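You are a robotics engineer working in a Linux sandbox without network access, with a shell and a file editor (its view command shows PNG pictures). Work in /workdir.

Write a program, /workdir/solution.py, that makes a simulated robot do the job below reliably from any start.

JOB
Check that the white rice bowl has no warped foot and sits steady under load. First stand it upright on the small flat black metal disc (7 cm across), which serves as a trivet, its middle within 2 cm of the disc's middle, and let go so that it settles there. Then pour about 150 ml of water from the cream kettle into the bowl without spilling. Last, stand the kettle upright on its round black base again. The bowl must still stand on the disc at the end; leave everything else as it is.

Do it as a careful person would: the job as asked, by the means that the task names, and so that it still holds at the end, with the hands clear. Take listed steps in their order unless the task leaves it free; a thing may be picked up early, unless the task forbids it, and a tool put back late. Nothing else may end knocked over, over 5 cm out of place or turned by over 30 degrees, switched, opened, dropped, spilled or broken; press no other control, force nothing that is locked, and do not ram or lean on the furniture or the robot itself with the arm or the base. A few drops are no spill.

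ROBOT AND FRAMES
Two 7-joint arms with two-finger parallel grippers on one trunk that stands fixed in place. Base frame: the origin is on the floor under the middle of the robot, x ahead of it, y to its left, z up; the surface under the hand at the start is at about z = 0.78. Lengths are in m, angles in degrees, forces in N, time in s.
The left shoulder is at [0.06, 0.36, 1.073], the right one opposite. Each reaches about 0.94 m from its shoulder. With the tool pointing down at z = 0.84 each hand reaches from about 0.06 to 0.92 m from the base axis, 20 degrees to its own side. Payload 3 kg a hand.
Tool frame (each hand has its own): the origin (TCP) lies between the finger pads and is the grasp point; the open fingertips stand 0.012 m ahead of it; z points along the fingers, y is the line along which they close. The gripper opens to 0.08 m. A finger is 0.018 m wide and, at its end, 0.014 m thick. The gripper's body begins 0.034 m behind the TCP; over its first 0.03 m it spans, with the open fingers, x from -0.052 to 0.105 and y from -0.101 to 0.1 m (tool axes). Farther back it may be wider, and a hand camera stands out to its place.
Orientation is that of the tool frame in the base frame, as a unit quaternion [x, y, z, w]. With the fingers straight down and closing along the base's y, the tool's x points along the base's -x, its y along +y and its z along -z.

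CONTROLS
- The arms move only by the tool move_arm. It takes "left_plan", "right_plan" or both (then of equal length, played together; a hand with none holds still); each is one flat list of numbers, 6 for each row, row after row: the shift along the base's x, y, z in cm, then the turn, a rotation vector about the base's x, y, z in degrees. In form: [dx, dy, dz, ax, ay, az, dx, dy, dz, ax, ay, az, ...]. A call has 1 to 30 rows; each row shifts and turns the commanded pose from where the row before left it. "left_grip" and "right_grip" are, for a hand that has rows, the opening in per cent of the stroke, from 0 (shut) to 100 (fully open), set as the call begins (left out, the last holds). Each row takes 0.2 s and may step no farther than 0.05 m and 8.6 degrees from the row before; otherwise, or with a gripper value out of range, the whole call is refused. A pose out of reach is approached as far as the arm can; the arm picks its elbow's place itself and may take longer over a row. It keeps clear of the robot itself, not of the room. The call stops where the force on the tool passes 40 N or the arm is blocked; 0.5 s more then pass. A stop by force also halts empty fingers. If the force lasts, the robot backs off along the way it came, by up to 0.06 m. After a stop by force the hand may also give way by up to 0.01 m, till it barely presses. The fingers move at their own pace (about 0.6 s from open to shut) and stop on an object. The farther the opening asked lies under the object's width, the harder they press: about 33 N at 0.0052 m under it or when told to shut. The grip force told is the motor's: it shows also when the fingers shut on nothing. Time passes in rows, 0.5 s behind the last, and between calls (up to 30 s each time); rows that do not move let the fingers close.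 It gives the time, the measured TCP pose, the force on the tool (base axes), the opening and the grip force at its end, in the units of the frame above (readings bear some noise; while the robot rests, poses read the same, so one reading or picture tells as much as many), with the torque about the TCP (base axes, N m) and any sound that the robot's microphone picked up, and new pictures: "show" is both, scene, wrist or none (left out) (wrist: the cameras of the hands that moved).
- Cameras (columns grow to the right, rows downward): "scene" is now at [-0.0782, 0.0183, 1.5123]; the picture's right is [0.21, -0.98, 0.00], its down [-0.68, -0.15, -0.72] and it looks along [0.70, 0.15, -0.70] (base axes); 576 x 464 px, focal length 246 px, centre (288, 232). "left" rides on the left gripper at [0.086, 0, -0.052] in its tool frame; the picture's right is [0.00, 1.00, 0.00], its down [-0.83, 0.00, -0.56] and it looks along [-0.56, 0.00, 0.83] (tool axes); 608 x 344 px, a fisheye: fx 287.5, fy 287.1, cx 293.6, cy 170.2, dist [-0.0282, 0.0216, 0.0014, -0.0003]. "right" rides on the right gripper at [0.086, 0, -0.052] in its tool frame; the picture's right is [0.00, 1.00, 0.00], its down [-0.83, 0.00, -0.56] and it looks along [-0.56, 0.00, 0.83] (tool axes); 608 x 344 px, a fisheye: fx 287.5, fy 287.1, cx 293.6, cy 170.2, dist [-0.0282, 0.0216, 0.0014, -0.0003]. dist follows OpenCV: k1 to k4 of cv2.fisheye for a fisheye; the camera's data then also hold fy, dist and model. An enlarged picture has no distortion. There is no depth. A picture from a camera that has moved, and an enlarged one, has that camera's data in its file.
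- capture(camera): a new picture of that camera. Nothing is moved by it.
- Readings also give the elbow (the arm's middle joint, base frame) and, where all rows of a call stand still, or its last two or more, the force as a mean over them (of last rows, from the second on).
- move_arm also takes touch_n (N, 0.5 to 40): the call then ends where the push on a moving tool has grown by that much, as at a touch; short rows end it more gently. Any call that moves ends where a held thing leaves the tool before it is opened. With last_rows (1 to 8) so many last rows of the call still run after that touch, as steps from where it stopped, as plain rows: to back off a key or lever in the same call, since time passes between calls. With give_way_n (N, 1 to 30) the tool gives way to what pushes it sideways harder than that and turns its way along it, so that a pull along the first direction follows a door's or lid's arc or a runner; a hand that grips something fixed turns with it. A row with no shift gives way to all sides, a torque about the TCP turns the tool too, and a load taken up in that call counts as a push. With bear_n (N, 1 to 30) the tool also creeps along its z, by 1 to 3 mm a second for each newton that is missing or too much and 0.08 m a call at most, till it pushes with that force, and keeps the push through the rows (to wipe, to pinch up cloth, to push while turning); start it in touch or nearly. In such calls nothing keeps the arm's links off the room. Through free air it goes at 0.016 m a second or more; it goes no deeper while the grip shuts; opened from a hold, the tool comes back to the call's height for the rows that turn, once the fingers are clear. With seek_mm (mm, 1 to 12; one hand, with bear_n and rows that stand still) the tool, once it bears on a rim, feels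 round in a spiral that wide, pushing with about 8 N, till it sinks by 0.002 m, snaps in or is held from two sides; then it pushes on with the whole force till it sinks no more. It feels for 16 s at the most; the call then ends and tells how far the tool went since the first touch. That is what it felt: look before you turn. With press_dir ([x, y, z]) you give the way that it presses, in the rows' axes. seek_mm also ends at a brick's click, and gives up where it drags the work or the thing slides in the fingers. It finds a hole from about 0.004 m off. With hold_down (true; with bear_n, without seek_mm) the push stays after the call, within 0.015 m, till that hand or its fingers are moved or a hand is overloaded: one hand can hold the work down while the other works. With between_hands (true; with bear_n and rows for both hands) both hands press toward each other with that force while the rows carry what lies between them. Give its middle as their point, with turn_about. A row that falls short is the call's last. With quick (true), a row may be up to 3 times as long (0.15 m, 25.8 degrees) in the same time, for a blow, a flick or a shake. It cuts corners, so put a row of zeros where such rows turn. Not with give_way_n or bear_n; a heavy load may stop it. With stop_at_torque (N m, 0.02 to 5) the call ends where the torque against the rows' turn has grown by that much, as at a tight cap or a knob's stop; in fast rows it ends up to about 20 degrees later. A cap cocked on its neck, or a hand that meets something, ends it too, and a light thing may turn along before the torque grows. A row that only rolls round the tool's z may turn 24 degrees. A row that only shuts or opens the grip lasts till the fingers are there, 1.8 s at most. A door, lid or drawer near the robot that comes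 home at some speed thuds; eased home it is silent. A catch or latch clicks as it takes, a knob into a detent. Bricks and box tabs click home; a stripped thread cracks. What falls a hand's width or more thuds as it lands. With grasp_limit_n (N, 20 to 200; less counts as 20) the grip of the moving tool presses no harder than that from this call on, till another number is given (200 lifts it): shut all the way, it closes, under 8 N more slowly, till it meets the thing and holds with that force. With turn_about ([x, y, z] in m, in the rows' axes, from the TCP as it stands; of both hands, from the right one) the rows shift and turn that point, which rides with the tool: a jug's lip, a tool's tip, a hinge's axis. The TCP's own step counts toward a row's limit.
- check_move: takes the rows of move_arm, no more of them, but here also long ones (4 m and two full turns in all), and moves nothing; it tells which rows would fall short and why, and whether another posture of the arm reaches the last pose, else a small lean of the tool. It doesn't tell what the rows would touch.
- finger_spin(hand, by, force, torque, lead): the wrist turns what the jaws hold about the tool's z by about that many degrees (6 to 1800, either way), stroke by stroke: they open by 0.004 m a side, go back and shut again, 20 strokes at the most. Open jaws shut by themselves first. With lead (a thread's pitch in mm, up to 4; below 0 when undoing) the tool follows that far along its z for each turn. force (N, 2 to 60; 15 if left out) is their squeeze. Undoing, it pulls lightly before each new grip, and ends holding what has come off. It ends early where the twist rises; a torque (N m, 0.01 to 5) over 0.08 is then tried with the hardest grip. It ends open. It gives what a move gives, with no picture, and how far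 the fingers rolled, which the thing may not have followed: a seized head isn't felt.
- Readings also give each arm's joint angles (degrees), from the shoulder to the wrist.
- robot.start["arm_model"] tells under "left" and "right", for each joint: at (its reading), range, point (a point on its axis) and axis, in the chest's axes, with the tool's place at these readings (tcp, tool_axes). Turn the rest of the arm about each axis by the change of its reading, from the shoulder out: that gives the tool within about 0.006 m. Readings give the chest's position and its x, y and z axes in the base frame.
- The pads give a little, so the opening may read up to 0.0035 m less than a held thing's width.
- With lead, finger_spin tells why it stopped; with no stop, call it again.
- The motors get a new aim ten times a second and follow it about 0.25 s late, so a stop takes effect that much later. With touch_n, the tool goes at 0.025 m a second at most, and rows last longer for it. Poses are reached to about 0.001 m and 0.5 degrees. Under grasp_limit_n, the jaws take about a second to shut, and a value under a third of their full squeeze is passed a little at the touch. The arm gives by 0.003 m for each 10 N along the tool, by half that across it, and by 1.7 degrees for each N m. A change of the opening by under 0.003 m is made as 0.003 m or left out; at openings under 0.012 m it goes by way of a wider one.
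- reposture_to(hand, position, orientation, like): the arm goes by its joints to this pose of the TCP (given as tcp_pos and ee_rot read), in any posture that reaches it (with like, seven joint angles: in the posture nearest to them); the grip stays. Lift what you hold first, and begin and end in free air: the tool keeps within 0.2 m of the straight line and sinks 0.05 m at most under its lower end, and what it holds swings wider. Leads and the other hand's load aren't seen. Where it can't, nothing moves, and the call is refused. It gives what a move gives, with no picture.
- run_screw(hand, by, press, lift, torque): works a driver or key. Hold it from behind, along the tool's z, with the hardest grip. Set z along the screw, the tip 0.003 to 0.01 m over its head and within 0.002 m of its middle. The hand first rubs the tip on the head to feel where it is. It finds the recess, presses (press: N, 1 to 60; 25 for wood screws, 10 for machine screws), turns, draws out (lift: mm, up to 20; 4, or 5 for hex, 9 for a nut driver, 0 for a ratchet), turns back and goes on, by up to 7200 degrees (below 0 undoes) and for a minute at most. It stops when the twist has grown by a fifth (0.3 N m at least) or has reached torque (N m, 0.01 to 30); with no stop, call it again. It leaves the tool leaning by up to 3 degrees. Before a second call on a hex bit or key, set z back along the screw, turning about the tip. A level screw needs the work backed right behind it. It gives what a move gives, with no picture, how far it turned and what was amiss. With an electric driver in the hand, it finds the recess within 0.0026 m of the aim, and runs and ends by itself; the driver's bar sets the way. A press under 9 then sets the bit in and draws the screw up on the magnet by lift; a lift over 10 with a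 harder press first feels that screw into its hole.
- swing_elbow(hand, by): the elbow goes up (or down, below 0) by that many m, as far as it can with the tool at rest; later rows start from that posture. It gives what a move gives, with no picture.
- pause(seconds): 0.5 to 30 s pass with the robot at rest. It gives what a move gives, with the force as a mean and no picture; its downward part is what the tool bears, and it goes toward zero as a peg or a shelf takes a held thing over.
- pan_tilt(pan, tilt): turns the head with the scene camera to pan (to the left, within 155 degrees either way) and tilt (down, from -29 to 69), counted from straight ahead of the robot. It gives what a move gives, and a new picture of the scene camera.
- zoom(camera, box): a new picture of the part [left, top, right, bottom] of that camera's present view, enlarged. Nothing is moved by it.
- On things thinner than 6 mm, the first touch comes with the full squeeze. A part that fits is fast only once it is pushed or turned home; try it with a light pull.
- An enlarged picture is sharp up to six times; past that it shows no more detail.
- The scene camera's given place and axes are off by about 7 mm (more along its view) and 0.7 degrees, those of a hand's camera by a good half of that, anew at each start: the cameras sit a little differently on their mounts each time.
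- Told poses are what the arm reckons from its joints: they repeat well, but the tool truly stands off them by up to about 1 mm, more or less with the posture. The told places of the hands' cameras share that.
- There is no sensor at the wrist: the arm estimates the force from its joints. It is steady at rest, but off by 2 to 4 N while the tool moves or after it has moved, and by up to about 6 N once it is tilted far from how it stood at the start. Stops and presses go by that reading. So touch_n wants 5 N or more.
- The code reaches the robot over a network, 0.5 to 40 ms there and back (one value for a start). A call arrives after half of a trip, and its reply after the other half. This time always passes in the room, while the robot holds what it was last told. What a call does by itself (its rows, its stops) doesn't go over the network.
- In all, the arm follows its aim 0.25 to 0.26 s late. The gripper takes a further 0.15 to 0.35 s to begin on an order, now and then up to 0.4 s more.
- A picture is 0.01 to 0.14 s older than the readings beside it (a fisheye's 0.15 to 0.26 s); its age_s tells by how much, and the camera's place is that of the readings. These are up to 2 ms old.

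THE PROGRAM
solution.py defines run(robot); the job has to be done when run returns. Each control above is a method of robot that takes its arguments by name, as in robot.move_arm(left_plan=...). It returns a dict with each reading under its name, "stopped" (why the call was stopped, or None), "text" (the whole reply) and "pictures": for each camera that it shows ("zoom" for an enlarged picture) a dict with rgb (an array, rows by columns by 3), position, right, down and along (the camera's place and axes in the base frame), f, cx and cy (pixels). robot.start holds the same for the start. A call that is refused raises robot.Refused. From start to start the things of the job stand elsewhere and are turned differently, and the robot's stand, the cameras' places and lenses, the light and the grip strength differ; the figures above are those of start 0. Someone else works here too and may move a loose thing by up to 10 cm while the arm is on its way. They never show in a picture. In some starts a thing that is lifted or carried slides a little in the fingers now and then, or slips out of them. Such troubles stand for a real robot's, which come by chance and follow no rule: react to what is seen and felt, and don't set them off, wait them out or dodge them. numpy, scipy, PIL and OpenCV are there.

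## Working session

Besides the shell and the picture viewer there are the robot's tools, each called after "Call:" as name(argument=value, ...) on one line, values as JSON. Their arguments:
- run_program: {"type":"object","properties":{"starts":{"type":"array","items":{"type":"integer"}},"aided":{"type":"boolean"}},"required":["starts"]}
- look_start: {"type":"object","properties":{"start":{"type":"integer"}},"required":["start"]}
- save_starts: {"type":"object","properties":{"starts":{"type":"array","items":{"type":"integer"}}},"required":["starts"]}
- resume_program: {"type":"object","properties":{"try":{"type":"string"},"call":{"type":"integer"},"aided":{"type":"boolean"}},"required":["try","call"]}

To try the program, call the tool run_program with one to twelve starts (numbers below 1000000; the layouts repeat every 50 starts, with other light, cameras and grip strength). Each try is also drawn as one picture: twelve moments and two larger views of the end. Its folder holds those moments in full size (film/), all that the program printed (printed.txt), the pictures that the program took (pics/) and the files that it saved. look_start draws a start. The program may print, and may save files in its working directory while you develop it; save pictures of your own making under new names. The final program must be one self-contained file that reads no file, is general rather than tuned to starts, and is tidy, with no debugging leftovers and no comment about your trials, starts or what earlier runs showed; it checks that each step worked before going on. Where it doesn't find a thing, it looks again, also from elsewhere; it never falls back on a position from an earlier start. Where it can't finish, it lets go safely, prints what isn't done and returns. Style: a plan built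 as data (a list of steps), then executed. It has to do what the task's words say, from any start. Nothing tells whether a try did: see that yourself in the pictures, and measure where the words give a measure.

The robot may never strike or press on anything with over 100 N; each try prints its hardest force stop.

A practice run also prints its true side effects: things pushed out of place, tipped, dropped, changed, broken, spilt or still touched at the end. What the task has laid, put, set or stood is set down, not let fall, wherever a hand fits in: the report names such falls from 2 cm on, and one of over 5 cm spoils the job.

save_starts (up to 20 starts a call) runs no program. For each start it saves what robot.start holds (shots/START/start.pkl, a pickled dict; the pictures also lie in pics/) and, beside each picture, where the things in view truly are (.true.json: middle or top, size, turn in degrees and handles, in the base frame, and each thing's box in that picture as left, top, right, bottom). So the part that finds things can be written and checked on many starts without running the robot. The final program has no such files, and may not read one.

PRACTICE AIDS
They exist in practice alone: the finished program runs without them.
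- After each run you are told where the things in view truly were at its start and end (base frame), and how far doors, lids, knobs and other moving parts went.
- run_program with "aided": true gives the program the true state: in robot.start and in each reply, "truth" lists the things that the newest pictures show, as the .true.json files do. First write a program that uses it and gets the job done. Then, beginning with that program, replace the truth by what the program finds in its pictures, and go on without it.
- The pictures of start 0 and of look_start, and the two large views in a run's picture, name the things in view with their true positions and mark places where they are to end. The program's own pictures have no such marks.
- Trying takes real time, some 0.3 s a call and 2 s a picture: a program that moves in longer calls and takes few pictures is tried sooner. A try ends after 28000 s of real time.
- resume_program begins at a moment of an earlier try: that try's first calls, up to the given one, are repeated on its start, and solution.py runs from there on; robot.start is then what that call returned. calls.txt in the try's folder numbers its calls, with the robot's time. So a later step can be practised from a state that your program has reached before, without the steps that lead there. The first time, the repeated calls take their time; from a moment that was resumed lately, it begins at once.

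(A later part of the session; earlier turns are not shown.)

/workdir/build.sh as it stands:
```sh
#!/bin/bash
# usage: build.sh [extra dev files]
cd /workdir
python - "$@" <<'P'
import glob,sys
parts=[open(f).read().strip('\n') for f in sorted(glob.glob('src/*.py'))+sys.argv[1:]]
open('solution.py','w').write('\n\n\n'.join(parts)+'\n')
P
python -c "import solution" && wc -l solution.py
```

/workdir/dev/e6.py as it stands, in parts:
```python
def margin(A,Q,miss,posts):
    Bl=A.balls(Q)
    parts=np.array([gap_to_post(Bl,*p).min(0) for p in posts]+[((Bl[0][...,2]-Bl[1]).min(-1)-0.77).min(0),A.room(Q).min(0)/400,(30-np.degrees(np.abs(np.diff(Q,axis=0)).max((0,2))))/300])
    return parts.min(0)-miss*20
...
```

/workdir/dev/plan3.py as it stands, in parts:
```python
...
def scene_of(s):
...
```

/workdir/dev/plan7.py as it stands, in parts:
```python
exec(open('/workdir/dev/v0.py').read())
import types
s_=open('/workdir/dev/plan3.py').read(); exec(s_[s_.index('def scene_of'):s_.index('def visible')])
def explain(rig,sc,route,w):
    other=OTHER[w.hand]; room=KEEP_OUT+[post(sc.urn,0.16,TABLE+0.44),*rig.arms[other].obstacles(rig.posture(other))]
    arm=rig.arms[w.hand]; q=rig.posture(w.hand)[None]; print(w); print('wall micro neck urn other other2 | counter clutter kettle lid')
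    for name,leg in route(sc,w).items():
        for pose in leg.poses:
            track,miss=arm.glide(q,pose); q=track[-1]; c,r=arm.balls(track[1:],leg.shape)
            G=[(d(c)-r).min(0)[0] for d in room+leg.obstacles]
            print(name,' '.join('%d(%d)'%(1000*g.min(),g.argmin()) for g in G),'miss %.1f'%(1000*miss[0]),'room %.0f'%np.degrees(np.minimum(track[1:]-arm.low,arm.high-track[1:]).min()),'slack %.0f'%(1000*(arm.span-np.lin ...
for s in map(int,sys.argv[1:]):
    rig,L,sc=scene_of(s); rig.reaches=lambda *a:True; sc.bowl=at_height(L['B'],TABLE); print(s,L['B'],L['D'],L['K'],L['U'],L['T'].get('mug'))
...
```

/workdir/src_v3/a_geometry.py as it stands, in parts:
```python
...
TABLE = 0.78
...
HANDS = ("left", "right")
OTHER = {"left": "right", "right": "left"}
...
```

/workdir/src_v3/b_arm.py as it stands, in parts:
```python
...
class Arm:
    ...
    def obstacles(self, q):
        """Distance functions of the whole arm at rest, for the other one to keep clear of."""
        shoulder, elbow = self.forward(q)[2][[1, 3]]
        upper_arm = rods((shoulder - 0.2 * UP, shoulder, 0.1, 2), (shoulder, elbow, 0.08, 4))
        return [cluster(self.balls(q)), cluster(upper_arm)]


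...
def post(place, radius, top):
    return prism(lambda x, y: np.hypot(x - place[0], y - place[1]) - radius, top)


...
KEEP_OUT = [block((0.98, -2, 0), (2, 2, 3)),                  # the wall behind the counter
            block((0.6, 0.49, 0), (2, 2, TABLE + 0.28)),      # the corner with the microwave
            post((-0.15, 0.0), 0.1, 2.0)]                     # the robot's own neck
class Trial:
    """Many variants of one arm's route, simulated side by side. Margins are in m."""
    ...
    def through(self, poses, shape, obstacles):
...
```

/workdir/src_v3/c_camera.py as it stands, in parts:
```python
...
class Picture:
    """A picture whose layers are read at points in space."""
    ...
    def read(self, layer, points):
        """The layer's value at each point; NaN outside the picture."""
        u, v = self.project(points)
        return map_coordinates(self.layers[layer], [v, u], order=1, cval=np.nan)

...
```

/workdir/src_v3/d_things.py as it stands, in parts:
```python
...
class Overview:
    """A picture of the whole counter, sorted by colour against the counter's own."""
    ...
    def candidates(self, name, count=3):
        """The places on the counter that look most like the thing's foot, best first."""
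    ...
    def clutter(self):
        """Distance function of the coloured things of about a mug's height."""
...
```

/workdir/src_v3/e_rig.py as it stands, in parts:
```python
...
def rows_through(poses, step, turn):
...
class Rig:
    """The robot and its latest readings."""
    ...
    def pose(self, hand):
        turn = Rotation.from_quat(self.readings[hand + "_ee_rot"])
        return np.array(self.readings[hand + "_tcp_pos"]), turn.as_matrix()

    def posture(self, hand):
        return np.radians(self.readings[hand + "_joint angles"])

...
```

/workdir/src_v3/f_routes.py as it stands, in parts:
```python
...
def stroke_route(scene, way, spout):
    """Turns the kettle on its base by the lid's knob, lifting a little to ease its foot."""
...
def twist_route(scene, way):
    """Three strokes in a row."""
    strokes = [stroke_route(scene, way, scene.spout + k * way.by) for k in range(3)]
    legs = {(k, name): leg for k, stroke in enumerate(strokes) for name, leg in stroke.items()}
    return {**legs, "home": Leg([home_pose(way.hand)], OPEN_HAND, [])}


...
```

View /workdir/runs/050_start45/film.png

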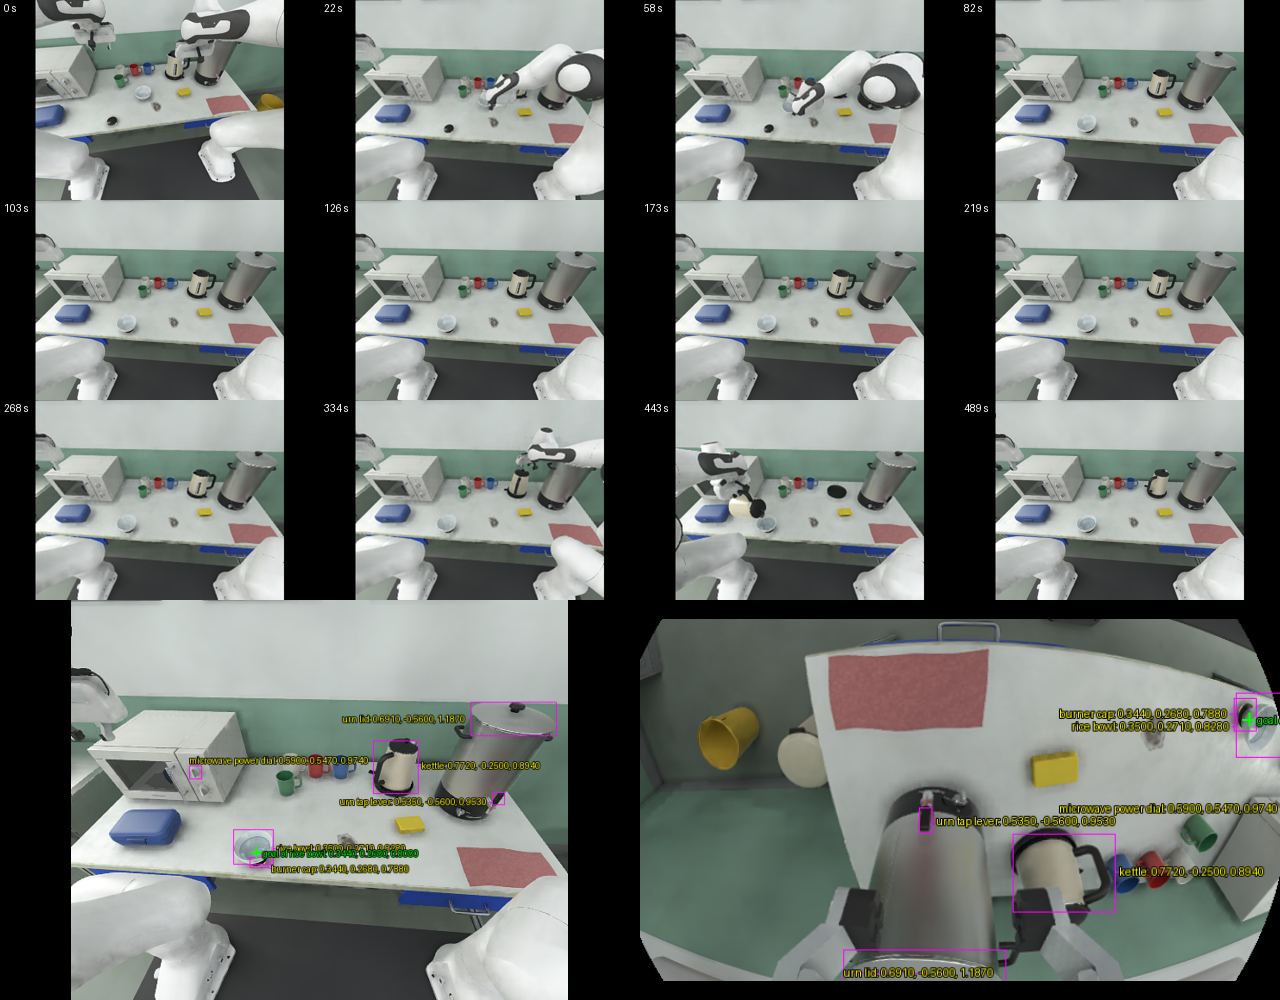

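Call:
save_starts(starts=[40,41,42,43,44,45,46,47,48,49])

```text
shots/40: start.pkl, pics/000_scene.true.json, pics/000_right.true.json, pics/000_left.true.json
shots/41: start.pkl, pics/000_scene.true.json, pics/000_right.true.json, pics/000_left.true.json
shots/42: start.pkl, pics/000_scene.true.json, pics/000_right.true.json, pics/000_left.true.json
shots/43: start.pkl, pics/000_scene.true.json, pics/000_right.true.json, pics/000_left.true.json
shots/44: start.pkl, pics/000_scene.true.json, pics/000_right.true.json, pics/000_left.true.json
shots/45: start.pkl, pics/000_scene.true.json, pics/000_right.true.json, pics/000_left.true.json
shots/46: start.pkl, pics/000_scene.true.json, pics/000_right.true.json, pics/000_left.true.json
shots/47: start.pkl, pics/000_scene.true.json, pics/000_right.true.json, pics/000_left.true.json
shots/48: start.pkl, pics/000_scene.true.json, pics/000_right.true.json, pics/000_left.true.json
shots/49: start.pkl, pics/000_scene.true.json, pics/000_right.true.json, pics/000_left.true.json
```

```bash
cd /workdir; cat dev/layouts.py; cat runs/050_start45/pics/062_scene.json | head -c 900
```

```text
import json,numpy as np
def layout(s):
    T={}
    for c in ['scene','left','right']:
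        for t in json.load(open(f'/workdir/shots/{s}/pics/000_{c}.true.json'))['things']: T[t['name']]=t
    sp=np.array(T['sponge']['centre'])
    K=np.array(T['kettle']['handles'][0])+[0,0.125,0]; K[2]=0.796
    return dict(K=K,U=sp[:2]+[0.161,-0.26],off=sp[:2]-[0.53,-0.3],B=np.array(T['rice bowl']['centre']),D=np.array(T['burner cap']['centre']),T=T)
{"position": [-0.0772, 0.0075, 1.5113], "right": [0.0853, -0.9964, 0.0], "down": [-0.7045, -0.0603, -0.7072], "along": [0.7046, 0.0603, -0.707], "f": 268.5, "cx": 288.0, "cy": 232.0, "age_s": 0.036}
```

```bash
cd /workdir; export OMP_NUM_THREADS=1; cat > dev/plan8.py <<'E'
exec(open('/workdir/dev/v0.py').read())
import types,json
s_=open('/workdir/dev/plan3.py').read(); exec(s_[s_.index('def scene_of'):s_.index('def visible')])
s_=open('/workdir/dev/plan7.py').read(); exec(s_[s_.index('def explain'):s_.index('for s in map')])
def load(f):
    d=json.load(open(f[:-4]+'.json')); d['rgb']=cv2.imread(f)[:,:,::-1]; return Picture(d)
def margin_of(rig,sc,route,w):
    other=OTHER[w.hand]; room=KEEP_OUT+[post(sc.urn,0.16,TABLE+0.44),*rig.arms[other].obstacles(rig.posture(other))]
    t=Trial(rig.arms[w.hand],rig.posture(w.hand),1)
    for leg in route(sc,w).values(): t.through(leg.poses,leg.shape,room+leg.obstacles)
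    return t.margin[0],t.cost[0]
E
cat > /tmp/t.py <<'E'
exec(open('/workdir/dev/plan8.py').read())
rig,L,sc=scene_of(45); rig.reaches=lambda *a:True; print(L['K'],L['U'])
for n in('062','094','169','221'):
    v=Overview(load(f'/workdir/runs/050_start45/pics/{n}_scene.png')); print(n,next(v.candidates('urn')))
sc.clutter=v.clutter()
for urn in (L['U'],next(v.candidates('urn'))):
    sc.urn=urn
    for hand in HANDS:
        G=np.array(np.meshgrid(np.arange(-70,71,10.),np.arange(40,89,6.))).reshape(2,-1)
        other=OTHER[hand]; room=KEEP_OUT+[post(sc.urn,0.16,TABLE+0.44),*rig.arms[other].obstacles(rig.posture(other))]
        t=Trial(rig.arms[hand],rig.posture(hand),G.shape[1]); w=types.SimpleNamespace(hand=hand,by=-38,yaw=G[0],dip=G[1])
        for leg in twist_route(sc,w).values(): t.through(leg.poses,leg.shape,room+leg.obstacles)
        print(hand); print(np.clip(t.margin*1000,-99,99).astype(int).reshape(9,-1))
        i=t.cost.argmin()
        if urn is not L['U']: explain(rig,sc,lambda sc,w:stroke_route(sc,w,90),types.SimpleNamespace(hand=hand,by=-38,yaw=G[0,i],dip=G[1,i]))
E
python /tmp/t.py
```

```text
[ 0.79  -0.274  0.796] [ 0.691 -0.56 ]
062 [ 0.7   -0.556  0.78 ]
094 [ 0.7   -0.556  0.78 ]
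169 [ 0.7   -0.556  0.78 ]
221 [ 0.7   -0.556  0.78 ]
left
[[-99 -99 -99 -99 -99 -99 -99 -99 -99 -99 -99 -99 -99 -99 -99]
 [-99 -99 -99 -99 -99 -99 -99 -99 -99 -99 -99 -99 -99 -99 -99]
 [-99 -99 -99 -99 -99 -99 -99 -99 -99 -99 -99 -99 -99 -99 -99]
 [-99 -99 -99 -99 -99 -99 -99 -99 -99 -99 -99 -99 -99 -99 -99]
 [-99 -99 -99 -99 -99 -99 -99 -99 -99 -99 -99 -99 -99 -99 -99]
 [-99 -99 -99 -99 -99 -99 -99 -99 -99 -99 -99 -99 -99 -99 -99]
 [-99 -99 -99 -99 -99 -99 -99 -99 -99 -99 -99 -99 -99 -99 -99]
 [-99 -99 -99 -99 -99 -99 -99 -99 -99 -99 -99 -99 -99 -99 -99]
 [-99 -99 -99 -99 -99 -99 -99 -99 -99 -99 -99 -99 -99 -99 -99]]
right
[[-50  -9  -9  -9 -53 -99 -99 -99 -99 -99 -99 -99 -99 -90 -94]
 [ -7   1   1   1   1 -99 -93 -58 -16 -70 -99 -59 -69 -88 -90]
 [ -2  12  12  12  11  10 -99   0  -6 -54 -99 -42 -67 -85 -85]
 [  3  21  19  18  17  16 -32 -99 -99 -99 -61 -36 -65 -80 -80]
 [  8  27  26  25  24  23  23  13  -3 -17 -29 -35 -63 -76 -76]
 [ 14  34  33  32  31  31  27  14  -1 -17 -27 -33 -60 -72 -72]
 [ 19  36  40  40  37  35  29  15   0 -17 -25 -32 -58 -68 -68]
 [ 23  34  44  41  39  37  32  16   0 -17 -24 -32 -55 -64 -64]
 [ 23  32  34  37  38  36  31  16  -1 -17 -22 -32 -52 -61 -61]]
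left
[[-99 -99 -99 -99 -99 -99 -99 -99 -99 -99 -99 -99 -99 -99 -99]
 [-99 -99 -99 -99 -99 -99 -99 -99 -99 -99 -99 -99 -99 -99 -99]
 [-99 -99 -99 -99 -99 -99 -99 -99 -99 -99 -99 -99 -99 -99 -99]
 [-99 -99 -99 -99 -99 -99 -99 -99 -99 -99 -99 -99 -99 -99 -99]
 [-99 -99 -99 -99 -99 -99 -99 -99 -99 -99 -99 -99 -99 -99 -99]
 [-99 -99 -99 -99 -99 -99 -99 -99 -99 -99 -99 -99 -99 -99 -99]
 [-99 -99 -99 -99 -99 -99 -99 -99 -99 -99 -99 -99 -99 -99 -99]
 [-99 -99 -99 -99 -99 -99 -99 -99 -99 -99 -99 -99 -99 -99 -99]
 [-99 -99 -99 -99 -99 -99 -99 -99 -99 -99 -99 -99 -99 -99 -99]]
namespace(hand='left', by=-38, yaw=np.float64(-40.0), dip=np.float64(40.0))
wall micro neck urn other other2 | counter clutter kettle lid
approach 255(20) 271(23) 177(1) 178(14) 295(9) 340(1) 189(22) 129(22) miss 304.1 room 0 slack 0
approach 197(23) 359(2) 228(1) 63(16) 291(9) 317(6) 204(22) 139(22) miss 13.0 room 12 slack 4
turn 201(20) 362(2) 236(0) 71(16) 340(8) 310(6) 208(21) 161(9) 8(21) 52(17) miss 313.4 room 9 slack 2
turn 179(20) 334(2) 258(1) 80(16) 351(9) 336(1) 205(21) 169(9) 4(21) 49(18) miss 286.1 room 4 slack 0
turn 189(20) 321(2) 265(1) 130(16) 467(8) 351(1) -14(21) 55(9) -69(14) 5(14) miss 161.2 room 0 slack 0
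turn 135(20) 309(2) 260(1) 121(16) 368(9) 342(1) 4(21) 53(16) -68(14) -2(14) miss 324.1 room 0 slack -0
leave 144(20) 315(2) 279(1) 120(22) 369(9) 359(1) 184(21) 148(21) miss 7.6 room 0 slack -0
leave 172(20) 315(2) 258(1) 129(16) 294(9) 339(1) 148(22) 100(16) miss 233.6 room 0 slack 0
right
[[-50  -9  -9  -9 -53 -99 -99 -99 -99 -99 -99 -99 -99 -95 -95]
 [ -7   1   1   1   1 -99 -93 -58 -16 -70 -99 -59 -71 -90 -90]
 [ -2  12  12  12  11  10 -99   0 -10 -54 -99 -46 -69 -85 -85]
 [  3  21  19  18  17  16 -32 -99 -99 -99 -61 -43 -67 -80 -80]
 [  8  27  26  25  24  22  18   9  -7 -21 -34 -40 -65 -76 -76]
 [ 14  34  33  32  30  25  21  10  -6 -21 -33 -38 -63 -72 -72]
 [ 19  36  40  35  31  29  23  11  -4 -20 -31 -35 -60 -68 -68]
 [ 23  34  38  34  32  30  26  12  -4 -20 -29 -32 -58 -64 -64]
 [ 23  32  34  34  31  29  26  12  -5 -19 -28 -32 -55 -61 -61]]
namespace(hand='right', by=-38, yaw=np.float64(-50.0), dip=np.float64(76.0))
wall micro neck urn other other2 | counter clutter kettle lid
approach 194(20) 574(21) 161(2) 90(16) 519(2) 530(2) 386(22) 301(23) miss 0.1 room 46 slack 76
approach 141(20) 601(21) 294(2) 52(16) 551(9) 537(2) 285(22) 239(23) miss 0.0 room 54 slack 84
turn 131(20) 642(9) 342(0) 47(16) 602(2) 553(2) 258(21) 211(20) 57(21) 49(21) miss 0.0 room 59 slack 92
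turn 112(20) 635(9) 341(0) 59(16) 599(2) 545(2) 261(21) 218(20) 60(21) 52(21) miss 0.0 room 55 slack 81
turn 96(20) 628(9) 342(0) 72(16) 597(2) 537(2) 261(21) 204(21) 60(21) 52(21) miss 0.0 room 44 slack 68
turn 83(20) 623(9) 345(0) 87(16) 597(2) 530(2) 261(21) 194(21) 60(21) 52(21) miss 0.0 room 33 slack 56
leave 88(20) 621(21) 338(0) 98(16) 589(2) 526(2) 288(22) 230(21) miss 0.0 room 34 slack 45
leave 123(20) 574(21) 277(2) 116(16) 520(9) 527(2) 321(23) 258(23) miss 0.1 room 38 slack 60
```

```bash
cd /workdir; cat > dev/x12.py <<'E'
def run(robot):
    rig=Rig.__new__(Rig); rig.robot=robot; rig.readings=robot.pause(seconds=0.5); h='right'
    print(rig.readings['right_joint angles'],rig.pose(h)[0])
    sc=SimpleNamespace(kettle=np.array([0.79,-0.274,0.796]),spout=90,clutter=None); shown=0
    for dip in (58,64,70,76,82,88):
        out=''
        for yaw in range(-70,11,10):
            poses=[p for leg in twist_route(sc,SimpleNamespace(hand=h,by=-38,yaw=yaw,dip=dip)).values() for p in leg.poses]
            rows=rows_through((rig.pose(h),*poses),np.inf,np.inf)
            try: t=robot.check_move(right_plan=np.ravel(rows).tolist())['text']
            except robot.Refused as x: t='REFUSED '+str(x)
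            out+=' R' if 'REFUSED' in t else ' x' if 'fall short' in t else ' .'
            if ('fall short' in t or 'REFUSED' in t) and shown<3 and dip>=76 and yaw>=-50: shown+=1; print(yaw,dip,t[:700])
        print(dip,out)
E
./build.sh dev/x12.py
```

```text
1321 solution.py
```

Call:
resume_program(try="050_start45", call=53)

```text
start 45: the program ran to its end; ended at 85 s after 55 calls; force stops 0; side effects: none; picture: runs/052_start45/film.png
truly, at the start (base frame, m): rice bowl middle [0.545, 0.036, 0.812], turned -126.0 degrees; burner cap middle [0.344, 0.268, 0.788], turned -35.0 degrees; kettle middle [0.79, -0.305, 0.894], turned -90.0 degrees; sponge middle [0.53, -0.3, 0.795]; urn tap lever middle [0.535, -0.56, 0.953], turned to 0.0 degrees (shut 0.0, open 60.0); kettle lid middle [0.791, -0.277, 0.995], turned to -0.0 degrees (shut 0.0, open 82.0); urn lid middle [0.691, -0.56, 1.187], turned -90.0 degrees; microwave power dial middle [0.59, 0.547, 0.974], turned to 180.0 degrees (shut 0.0, open 180.0); mug middle [0.713, 0.21, 0.828], turned -80.0 degrees; kettle switch middle [0.693, -0.329, 0.818], turned to -0.0 degrees (shut 0.0, open 14.0); urn heat dial middle [0.582, -0.5, 0.831], turned to 180.0 degrees (shut 180.0, open 0.0); mug middle [0.849, 0.209, 0.828], turned -92.0 degrees; microwave timer dial middle [0.59, 0.547, 0.877], turned to -0.0 degrees (shut 0.0, open 300.0); urn middle [0.665, -0.56, 0.975], turned -90.0 degrees
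truly, at the end (base frame, m): rice bowl middle [0.35, 0.271, 0.828], turned -130.0 degrees; burner cap middle [0.344, 0.268, 0.788], turned -35.0 degrees; kettle middle [0.79, -0.305, 0.894], turned -90.0 degrees; urn lid middle [0.691, -0.56, 1.187], turned -90.0 degrees; urn tap lever middle [0.535, -0.56, 0.953], turned to 0.0 degrees (shut 0.0, open 60.0); microwave power dial middle [0.59, 0.547, 0.974], turned to 180.0 degrees (shut 0.0, open 180.0)
truly, parts that move: urn tap lever turns from 0 (shut) to 60 (open) degrees: 0 at the start, 0 to 0 on the way, 0 at the end; kettle lid turns from 0 (shut) to 82 (open) degrees: -0 at the start, -0 to -0 on the way, -0 at the end; microwave power dial turns from 0 (shut) to 180 (open) degrees: 180 at the start, 180 to 180 on the way, 180 at the end; kettle switch turns from 0 (shut) to 14 (open) degrees: -0 at the start, -0 to -0 on the way, -0 at the end; urn heat dial turns from 180 (shut) to 0 (open) degrees: 180 at the start, 180 to 180 on the way, 180 at the end; microwave timer dial turns from 0 (shut) to 300 (open) degrees: -0 at the start, -0 to -0 on the way, -0 at the end
[47.4, -66.2, -34.1, 122.1, -34.5, 115.5, 16.0] [ 0.32   -0.5185  1.2811]
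58  . . . . . . . . .
64  . . . . . . . . .
70  . . . . . . . . .
76  . . . . . . . . .
82  . . . . . . . . .
88  . . . . . . . . .
```

```bash
cd /workdir; ./build.sh >/dev/null; export OMP_NUM_THREADS=1; cat > /tmp/t.py <<'E'
exec(open('/workdir/dev/plan8.py').read())
rig,L,sc=scene_of(45); rig.reaches=lambda *a:True; print({h:np.degrees(rig.posture(h)).round() for h in HANDS})
v=Overview(load(f'/workdir/runs/050_start45/pics/062_scene.png')); sc.clutter=v.clutter(); sc.urn=next(v.candidates('urn'))
q={'left':rig.posture('left'),'right':np.radians([47.4, -66.2, -34.1, 122.1, -34.5, 115.5, 16.0])}; rig.posture=lambda h:q[h]
hand='right'
G=np.array(np.meshgrid(np.arange(-70,71,10.),np.arange(40,89,6.))).reshape(2,-1)
other=OTHER[hand]; room=KEEP_OUT+[post(sc.urn,0.16,TABLE+0.44),*rig.arms[other].obstacles(rig.posture(other))]
t=Trial(rig.arms[hand],rig.posture(hand),G.shape[1]); w=types.SimpleNamespace(hand=hand,by=-38,yaw=G[0],dip=G[1])
for leg in twist_route(sc,w).values(): t.through(leg.poses,leg.shape,room+leg.obstacles)
print(hand); print(np.clip(t.margin*1000,-99,99).astype(int).reshape(9,-1))
i=t.cost.argmin()
explain(rig,sc,twist_route,types.SimpleNamespace(hand=hand,by=-38,yaw=G[0,i],dip=G[1,i]))
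print(np.degrees([rig.arms[hand].low,rig.arms[hand].high]).round())
E
python /tmp/t.py; python - <<'E'
exec(open('/workdir/dev/an.py').read())
for d in sorted(glob.glob('/workdir/runs/0[34]*'))[-45:]:
    try: G=log(os.path.basename(d))
    except Exception: continue
    E=[e for e in G['log'] if e['line'].startswith('survey') and e['tag']=='kettle']
    seen=[]
    for e in E:
        j=(tuple(np.round(e['rd']['left_joint angles']).astype(int)[[0,2,4]].tolist()),tuple(np.round(e['rd']['right_joint angles']).astype(int)[[0,2,4]].tolist()))
        if j not in seen: seen.append(j)
    print(os.path.basename(d),*seen[:3])
E
```

```text
{'left': array([  3., -47., -20., 126., -14.,  99., -13.]), 'right': array([ -0., -46., -18., 126., -13.,  99., -15.])}
right
[[-99 -69 -99 -99 -99 -99 -99 -99 -99 -99 -99 -99 -99 -99 -99]
 [-99 -66 -99 -99 -99 -99 -99 -99 -99 -99 -99 -84 -99 -99 -99]
 [-99 -63 -99 -99 -99 -99 -99 -99 -99 -99 -99 -80 -94 -89 -86]
 [-99 -56 -99 -99 -99 -99 -99 -99 -99 -30 -53 -73 -76 -80 -80]
 [-99 -44 -99 -99 -99 -99 -99 -99 -99 -29 -45 -61 -65 -76 -76]
 [-99 -28 -99 -99 -99 -99 -99 -99  -6 -69 -33 -38 -63 -72 -72]
 [-99 -19 -99 -99 -99 -99 -99 -99 -99 -99 -31 -35 -60 -68 -68]
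 [-99 -14 -99 -99 -99 -99 -99 -99 -99 -62 -29 -32 -58 -64 -64]
 [-99  -8 -99 -99 -99 -99 -99 -99 -99 -99 -30 -32 -55 -61 -61]]
namespace(hand='right', by=-38, yaw=np.float64(-60.0), dip=np.float64(88.0))
wall micro neck urn other other2 | counter clutter kettle lid
(0, 'approach') 165(20) 551(21) 193(0) 95(22) 467(6) 423(2) 386(23) 282(0) miss 0.8 room 40 slack 49
(0, 'approach') 109(20) 586(21) 219(0) 49(16) 485(0) 434(2) 286(22) 246(23) miss 0.1 room 40 slack 43
(0, 'turn') 108(20) 627(9) 273(0) 49(16) 522(0) 458(2) 278(21) 221(20) 77(21) 55(17) miss 0.1 room 45 slack 55
(0, 'turn') 94(20) 626(9) 274(0) 60(16) 521(0) 457(2) 281(21) 226(21) 80(21) 58(17) miss 0.0 room 43 slack 50
(0, 'turn') 82(20) 626(9) 276(0) 73(16) 521(0) 456(2) 281(21) 216(21) 80(21) 58(17) miss 0.0 room 41 slack 46
(0, 'turn') 74(20) 626(9) 279(0) 69(14) 521(0) 456(2) 281(21) 210(21) 80(21) 58(17) miss 0.0 room 39 slack 42
(0, 'leave') 75(20) 637(21) 284(0) 70(14) 529(0) 469(2) 289(22) 253(21) miss 0.1 room 33 slack 29
(0, 'leave') 104(20) 551(21) 200(0) 103(14) 466(6) 422(2) 322(22) 263(23) miss 0.1 room 38 slack 40
(1, 'approach') 165(20) 551(21) 200(0) 183(16) 466(6) 422(2) 386(22) 293(23) miss 0.0 room 42 slack 49
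(1, 'approach') 101(20) 587(21) 221(0) 48(16) 484(0) 434(2) 286(22) 247(23) miss 0.1 room 36 slack 36
(1, 'turn') 100(20) 629(9) 281(0) 47(16) 527(0) 461(2) 278(21) 222(20) 77(21) 55(17) miss 0.1 room 42 slack 48
(1, 'turn') 86(20) 630(9) 282(0) 56(16) 527(0) 461(2) 281(21) 227(21) 80(21) 58(17) miss 0.0 room 40 slack 44
(1, 'turn') 76(20) 631(9) 283(0) 67(16) 527(0) 461(2) 281(21) 219(21) 80(21) 58(17) miss 0.0 room 39 slack 41
(1, 'turn') 70(20) 633(9) 285(0) 64(14) 526(0) 461(2) 281(21) 213(21) 80(21) 58(17) miss 0.0 room 37 slack 38
(1, 'leave') 70(20) 644(21) 291(0) 66(14) 535(0) 474(2) 289(22) 255(21) miss 0.1 room 31 slack 26
(1, 'leave') 101(20) 551(21) 199(0) 99(14) 465(6) 421(2) 322(22) 266(23) miss 0.1 room 37 slack 38
(2, 'approach') 165(20) 551(21) 199(0) 183(16) 465(6) 421(2) 386(22) 293(23) miss 0.0 room 42 slack 49
(2, 'approach') 97(20) 589(21) 221(0) 42(16) 484(0) 434(2) 286(22) 252(23) miss 0.1 room 35 slack 33
(2, 'turn') 95(20) 635(9) 286(0) 41(16) 532(0) 465(2) 278(21) 227(20) 77(21) 55(17) miss 0.1 room 40 slack 44
(2, 'turn') 83(20) 637(9) 286(0) 49(16) 530(0) 465(2) 281(21) 231(21) 80(21) 58(17) miss 0.0 room 39 slack 42
(2, 'turn') 75(20) 638(9) 285(0) 59(16) 528(0) 464(2) 281(21) 223(21) 80(21) 58(17) miss 0.0 room 39 slack 41
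(2, 'turn') 70(20) 640(9) 285(0) 56(14) 526(0) 463(2) 281(21) 218(21) 80(21) 58(17) miss 0.0 room 38 slack 40
(2, 'leave') 71(20) 652(21) 291(0) 58(14) 534(0) 475(2) 289(22) 259(21) miss 0.1 room 32 slack 27
(2, 'leave') 101(20) 551(21) 198(0) 94(14) 465(6) 420(2) 322(22) 269(23) miss 0.1 room 38 slack 39
home 221(20) 607(21) 182(0) 95(22) 469(2) 457(2) miss 3.4 room 26 slack 99
[[-164.  -99. -164.   27. -164.   -5. -209.]
 [ 164.   99.  164.  174.  164.  179.  119.]]
035_start120 ((-1, -17, -12), (11, -24, -18)) ((13, -24, -19), (11, -24, -18)) ((13, -24, -19), (22, -28, -23))
035_start122 ((1, -19, -14), (7, -22, -16)) ((23, -28, -23), (7, -22, -16)) ((22, -28, -23), (22, -28, -23))
035_start123 ((10, -23, -17), (4, -20, -15)) ((10, -23, -17), (-4, -16, -11)) ((9, -23, -17), (4, -21, -15))
035_start124 ((-2, -17, -12), (14, -25, -19)) ((-2, -17, -12), (20, -27, -22)) ((-14, -10, -8), (20, -27, -22))
036_start127 ((-6, -15, -11), (15, -26, -20)) ((-8, -14, -9), (15, -26, -20)) ((-8, -14, -9), (26, -30, -25))
036_start128 ((-2, -17, -12), (10, -23, -18)) ((-2, -17, -12), (27, -30, -25)) ((-2, -17, -12), (38, -33, -30))
036_start129 ((3, -20, -14), (6, -21, -16)) ((2, -19, -14), (6, -21, -16)) ((-19, -8, -5), (6, -21, -16))
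036_start130 ((-1, -18, -13), (0, -18, -13)) ((-6, -15, -11), (0, -18, -13)) ((-6, -15, -11), (20, -27, -22))
036_start131 ((-2, -17, -12), (12, -24, -19)) ((29, -30, -26), (12, -24, -18)) ((28, -30, -26), (19, -27, -22))
036_start132 ((4, -20, -15), (7, -22, -16)) ((4, -20, -15), (-13, -11, -8)) ((4, -20, -15), (-4, -16, -12))
036_start134 ((-1, -18, -13), (6, -21, -16)) ((-1, -18, -13), (-3, -16, -12)) ((-1, -18, -13), (10, -23, -18))
036_start135 ((-1, -18, -13), (3, -20, -15)) ((-2, -17, -13), (3, -20, -15)) ((2, -19, -14), (3, -20, -15))
036_start136 ((6, -21, -16), (0, -18, -13)) ((17, -26, -21), (0, -18, -13)) ((17, -26, -21), (11, -24, -18))
036_start138 ((-2, -17, -12), (4, -20, -15)) ((7, -21, -16), (4, -20, -15)) ((6, -21, -16), (22, -28, -23))
036_start139 ((5, -21, -16), (2, -19, -14)) ((5, -21, -16), (3, -20, -15)) ((26, -29, -25), (3, -20, -15))
037_start113 ((11, -24, -18), (-4, -16, -12)) ((18, -27, -21), (-4, -16, -12)) ((18, -27, -21), (10, -23, -18))
037_start133 ((15, -25, -20), (-5, -16, -11)) ((14, -25, -20), (11, -24, -18)) ((14, -25, -19), (23, -29, -23))
040_start102 ((0, -18, -13), (5, -21, -15)) ((18, -27, -21), (5, -21, -15)) ((23, -28, -23), (5, -21, -15))
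040_start125 ((24, -29, -24), (-8, -14, -10)) ((24, -29, -24), (5, -20, -15)) ((24, -29, -24), (10, -23, -17))
041_start121 ((24, -29, -24), (-6, -15, -11)) ((24, -29, -24), (13, -25, -19)) ((23, -28, -24), (28, -31, -25))
041_start156 ((1, -19, -14), (8, -22, -17)) ((11, -24, -18), (8, -22, -17)) ((11, -24, -18), (16, -26, -21))
041_start159 ((0, -18, -13), (12, -24, -18)) ((35, -32, -29), (12, -24, -18)) ((34, -32, -29), (33, -32, -28))
041_start163 ((13, -24, -19), (-2, -17, -12)) ((20, -28, -22), (-2, -17, -12)) ((20, -28, -22), (10, -23, -18))
041_start171 ((24, -29, -24), (-6, -15, -11)) ((24, -29, -24), (13, -24, -19)) ((23, -29, -24), (37, -33, -30))
041_start175 ((26, -30, -25), (-11, -12, -8)) ((25, -30, -25), (4, -20, -15)) ((25, -29, -25), (11, -24, -18))
046_start102 ((0, -18, -13), (5, -21, -16)) ((25, -29, -25), (5, -21, -15)) ((25, -29, -24), (18, -27, -21))
046_start121 ((24, -29, -24), (-6, -15, -11)) ((24, -29, -24), (14, -25, -19)) ((24, -29, -24), (30, -31, -26))
046_start44 ((1, -18, -13), (12, -24, -18)) ((0, -18, -13), (25, -29, -24)) ((0, -18, -13), (33, -32, -28))
047_start123 ((10, -23, -17), (4, -20, -15)) ((10, -23, -17), (14, -25, -19))
047_start137 ((12, -24, -18), (2, -19, -14)) ((12, -24, -18), (24, -29, -24)) ((12, -24, -18), (23, -29, -24))
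047_start94 ((-2, -17, -12), (13, -25, -19)) ((-2, -17, -12), (31, -31, -27))
048_start153 ((0, -18, -13), (0, -18, -13)) ((-5, -16, -11), (0, -18, -13)) ((-5, -16, -11), (15, -25, -19))
048_start170 ((-3, -17, -12), (10, -23, -18)) ((-3, -16, -12), (10, -23, -18)) ((6, -21, -16), (10, -23, -18))
049_start170 ((-3, -17, -12), (10, -23, -18)) ((11, -24, -18), (10, -23, -18)) ((11, -24, -18), (20, -28, -22))
049_start181 ((3, -19, -14), (8, -22, -17)) ((-29, -2, -1), (8, -22, -17)) ((-30, -1, -1), (16, -26, -20))
```

```bash
cd /workdir; ls; wc -l src/*.py solution.py; md5sum solution.py; cat build.sh
```

```text
build.sh
dev
pics
runs
shots
solution.py
src
src_v1
src_v2
src_v3
start0
   158 src/a_geometry.py
   179 src/b_arm.py
   103 src/c_camera.py
   187 src/d_things.py
    99 src/e_rig.py
   113 src/f_routes.py
   456 src/g_job.py
  1305 solution.py
  2600 total
b363d97cf3fa7bf9f04f5b7485395862  solution.py
#!/bin/bash
# usage: build.sh [extra dev files]
cd /workdir
python - "$@" <<'P'
import glob,sys
parts=[open(f).read().strip('\n') for f in sorted(glob.glob('src/*.py'))+sys.argv[1:]]
open('solution.py','w').write('\n\n\n'.join(parts)+'\n')
P
python -c "import solution" && wc -l solution.py
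```

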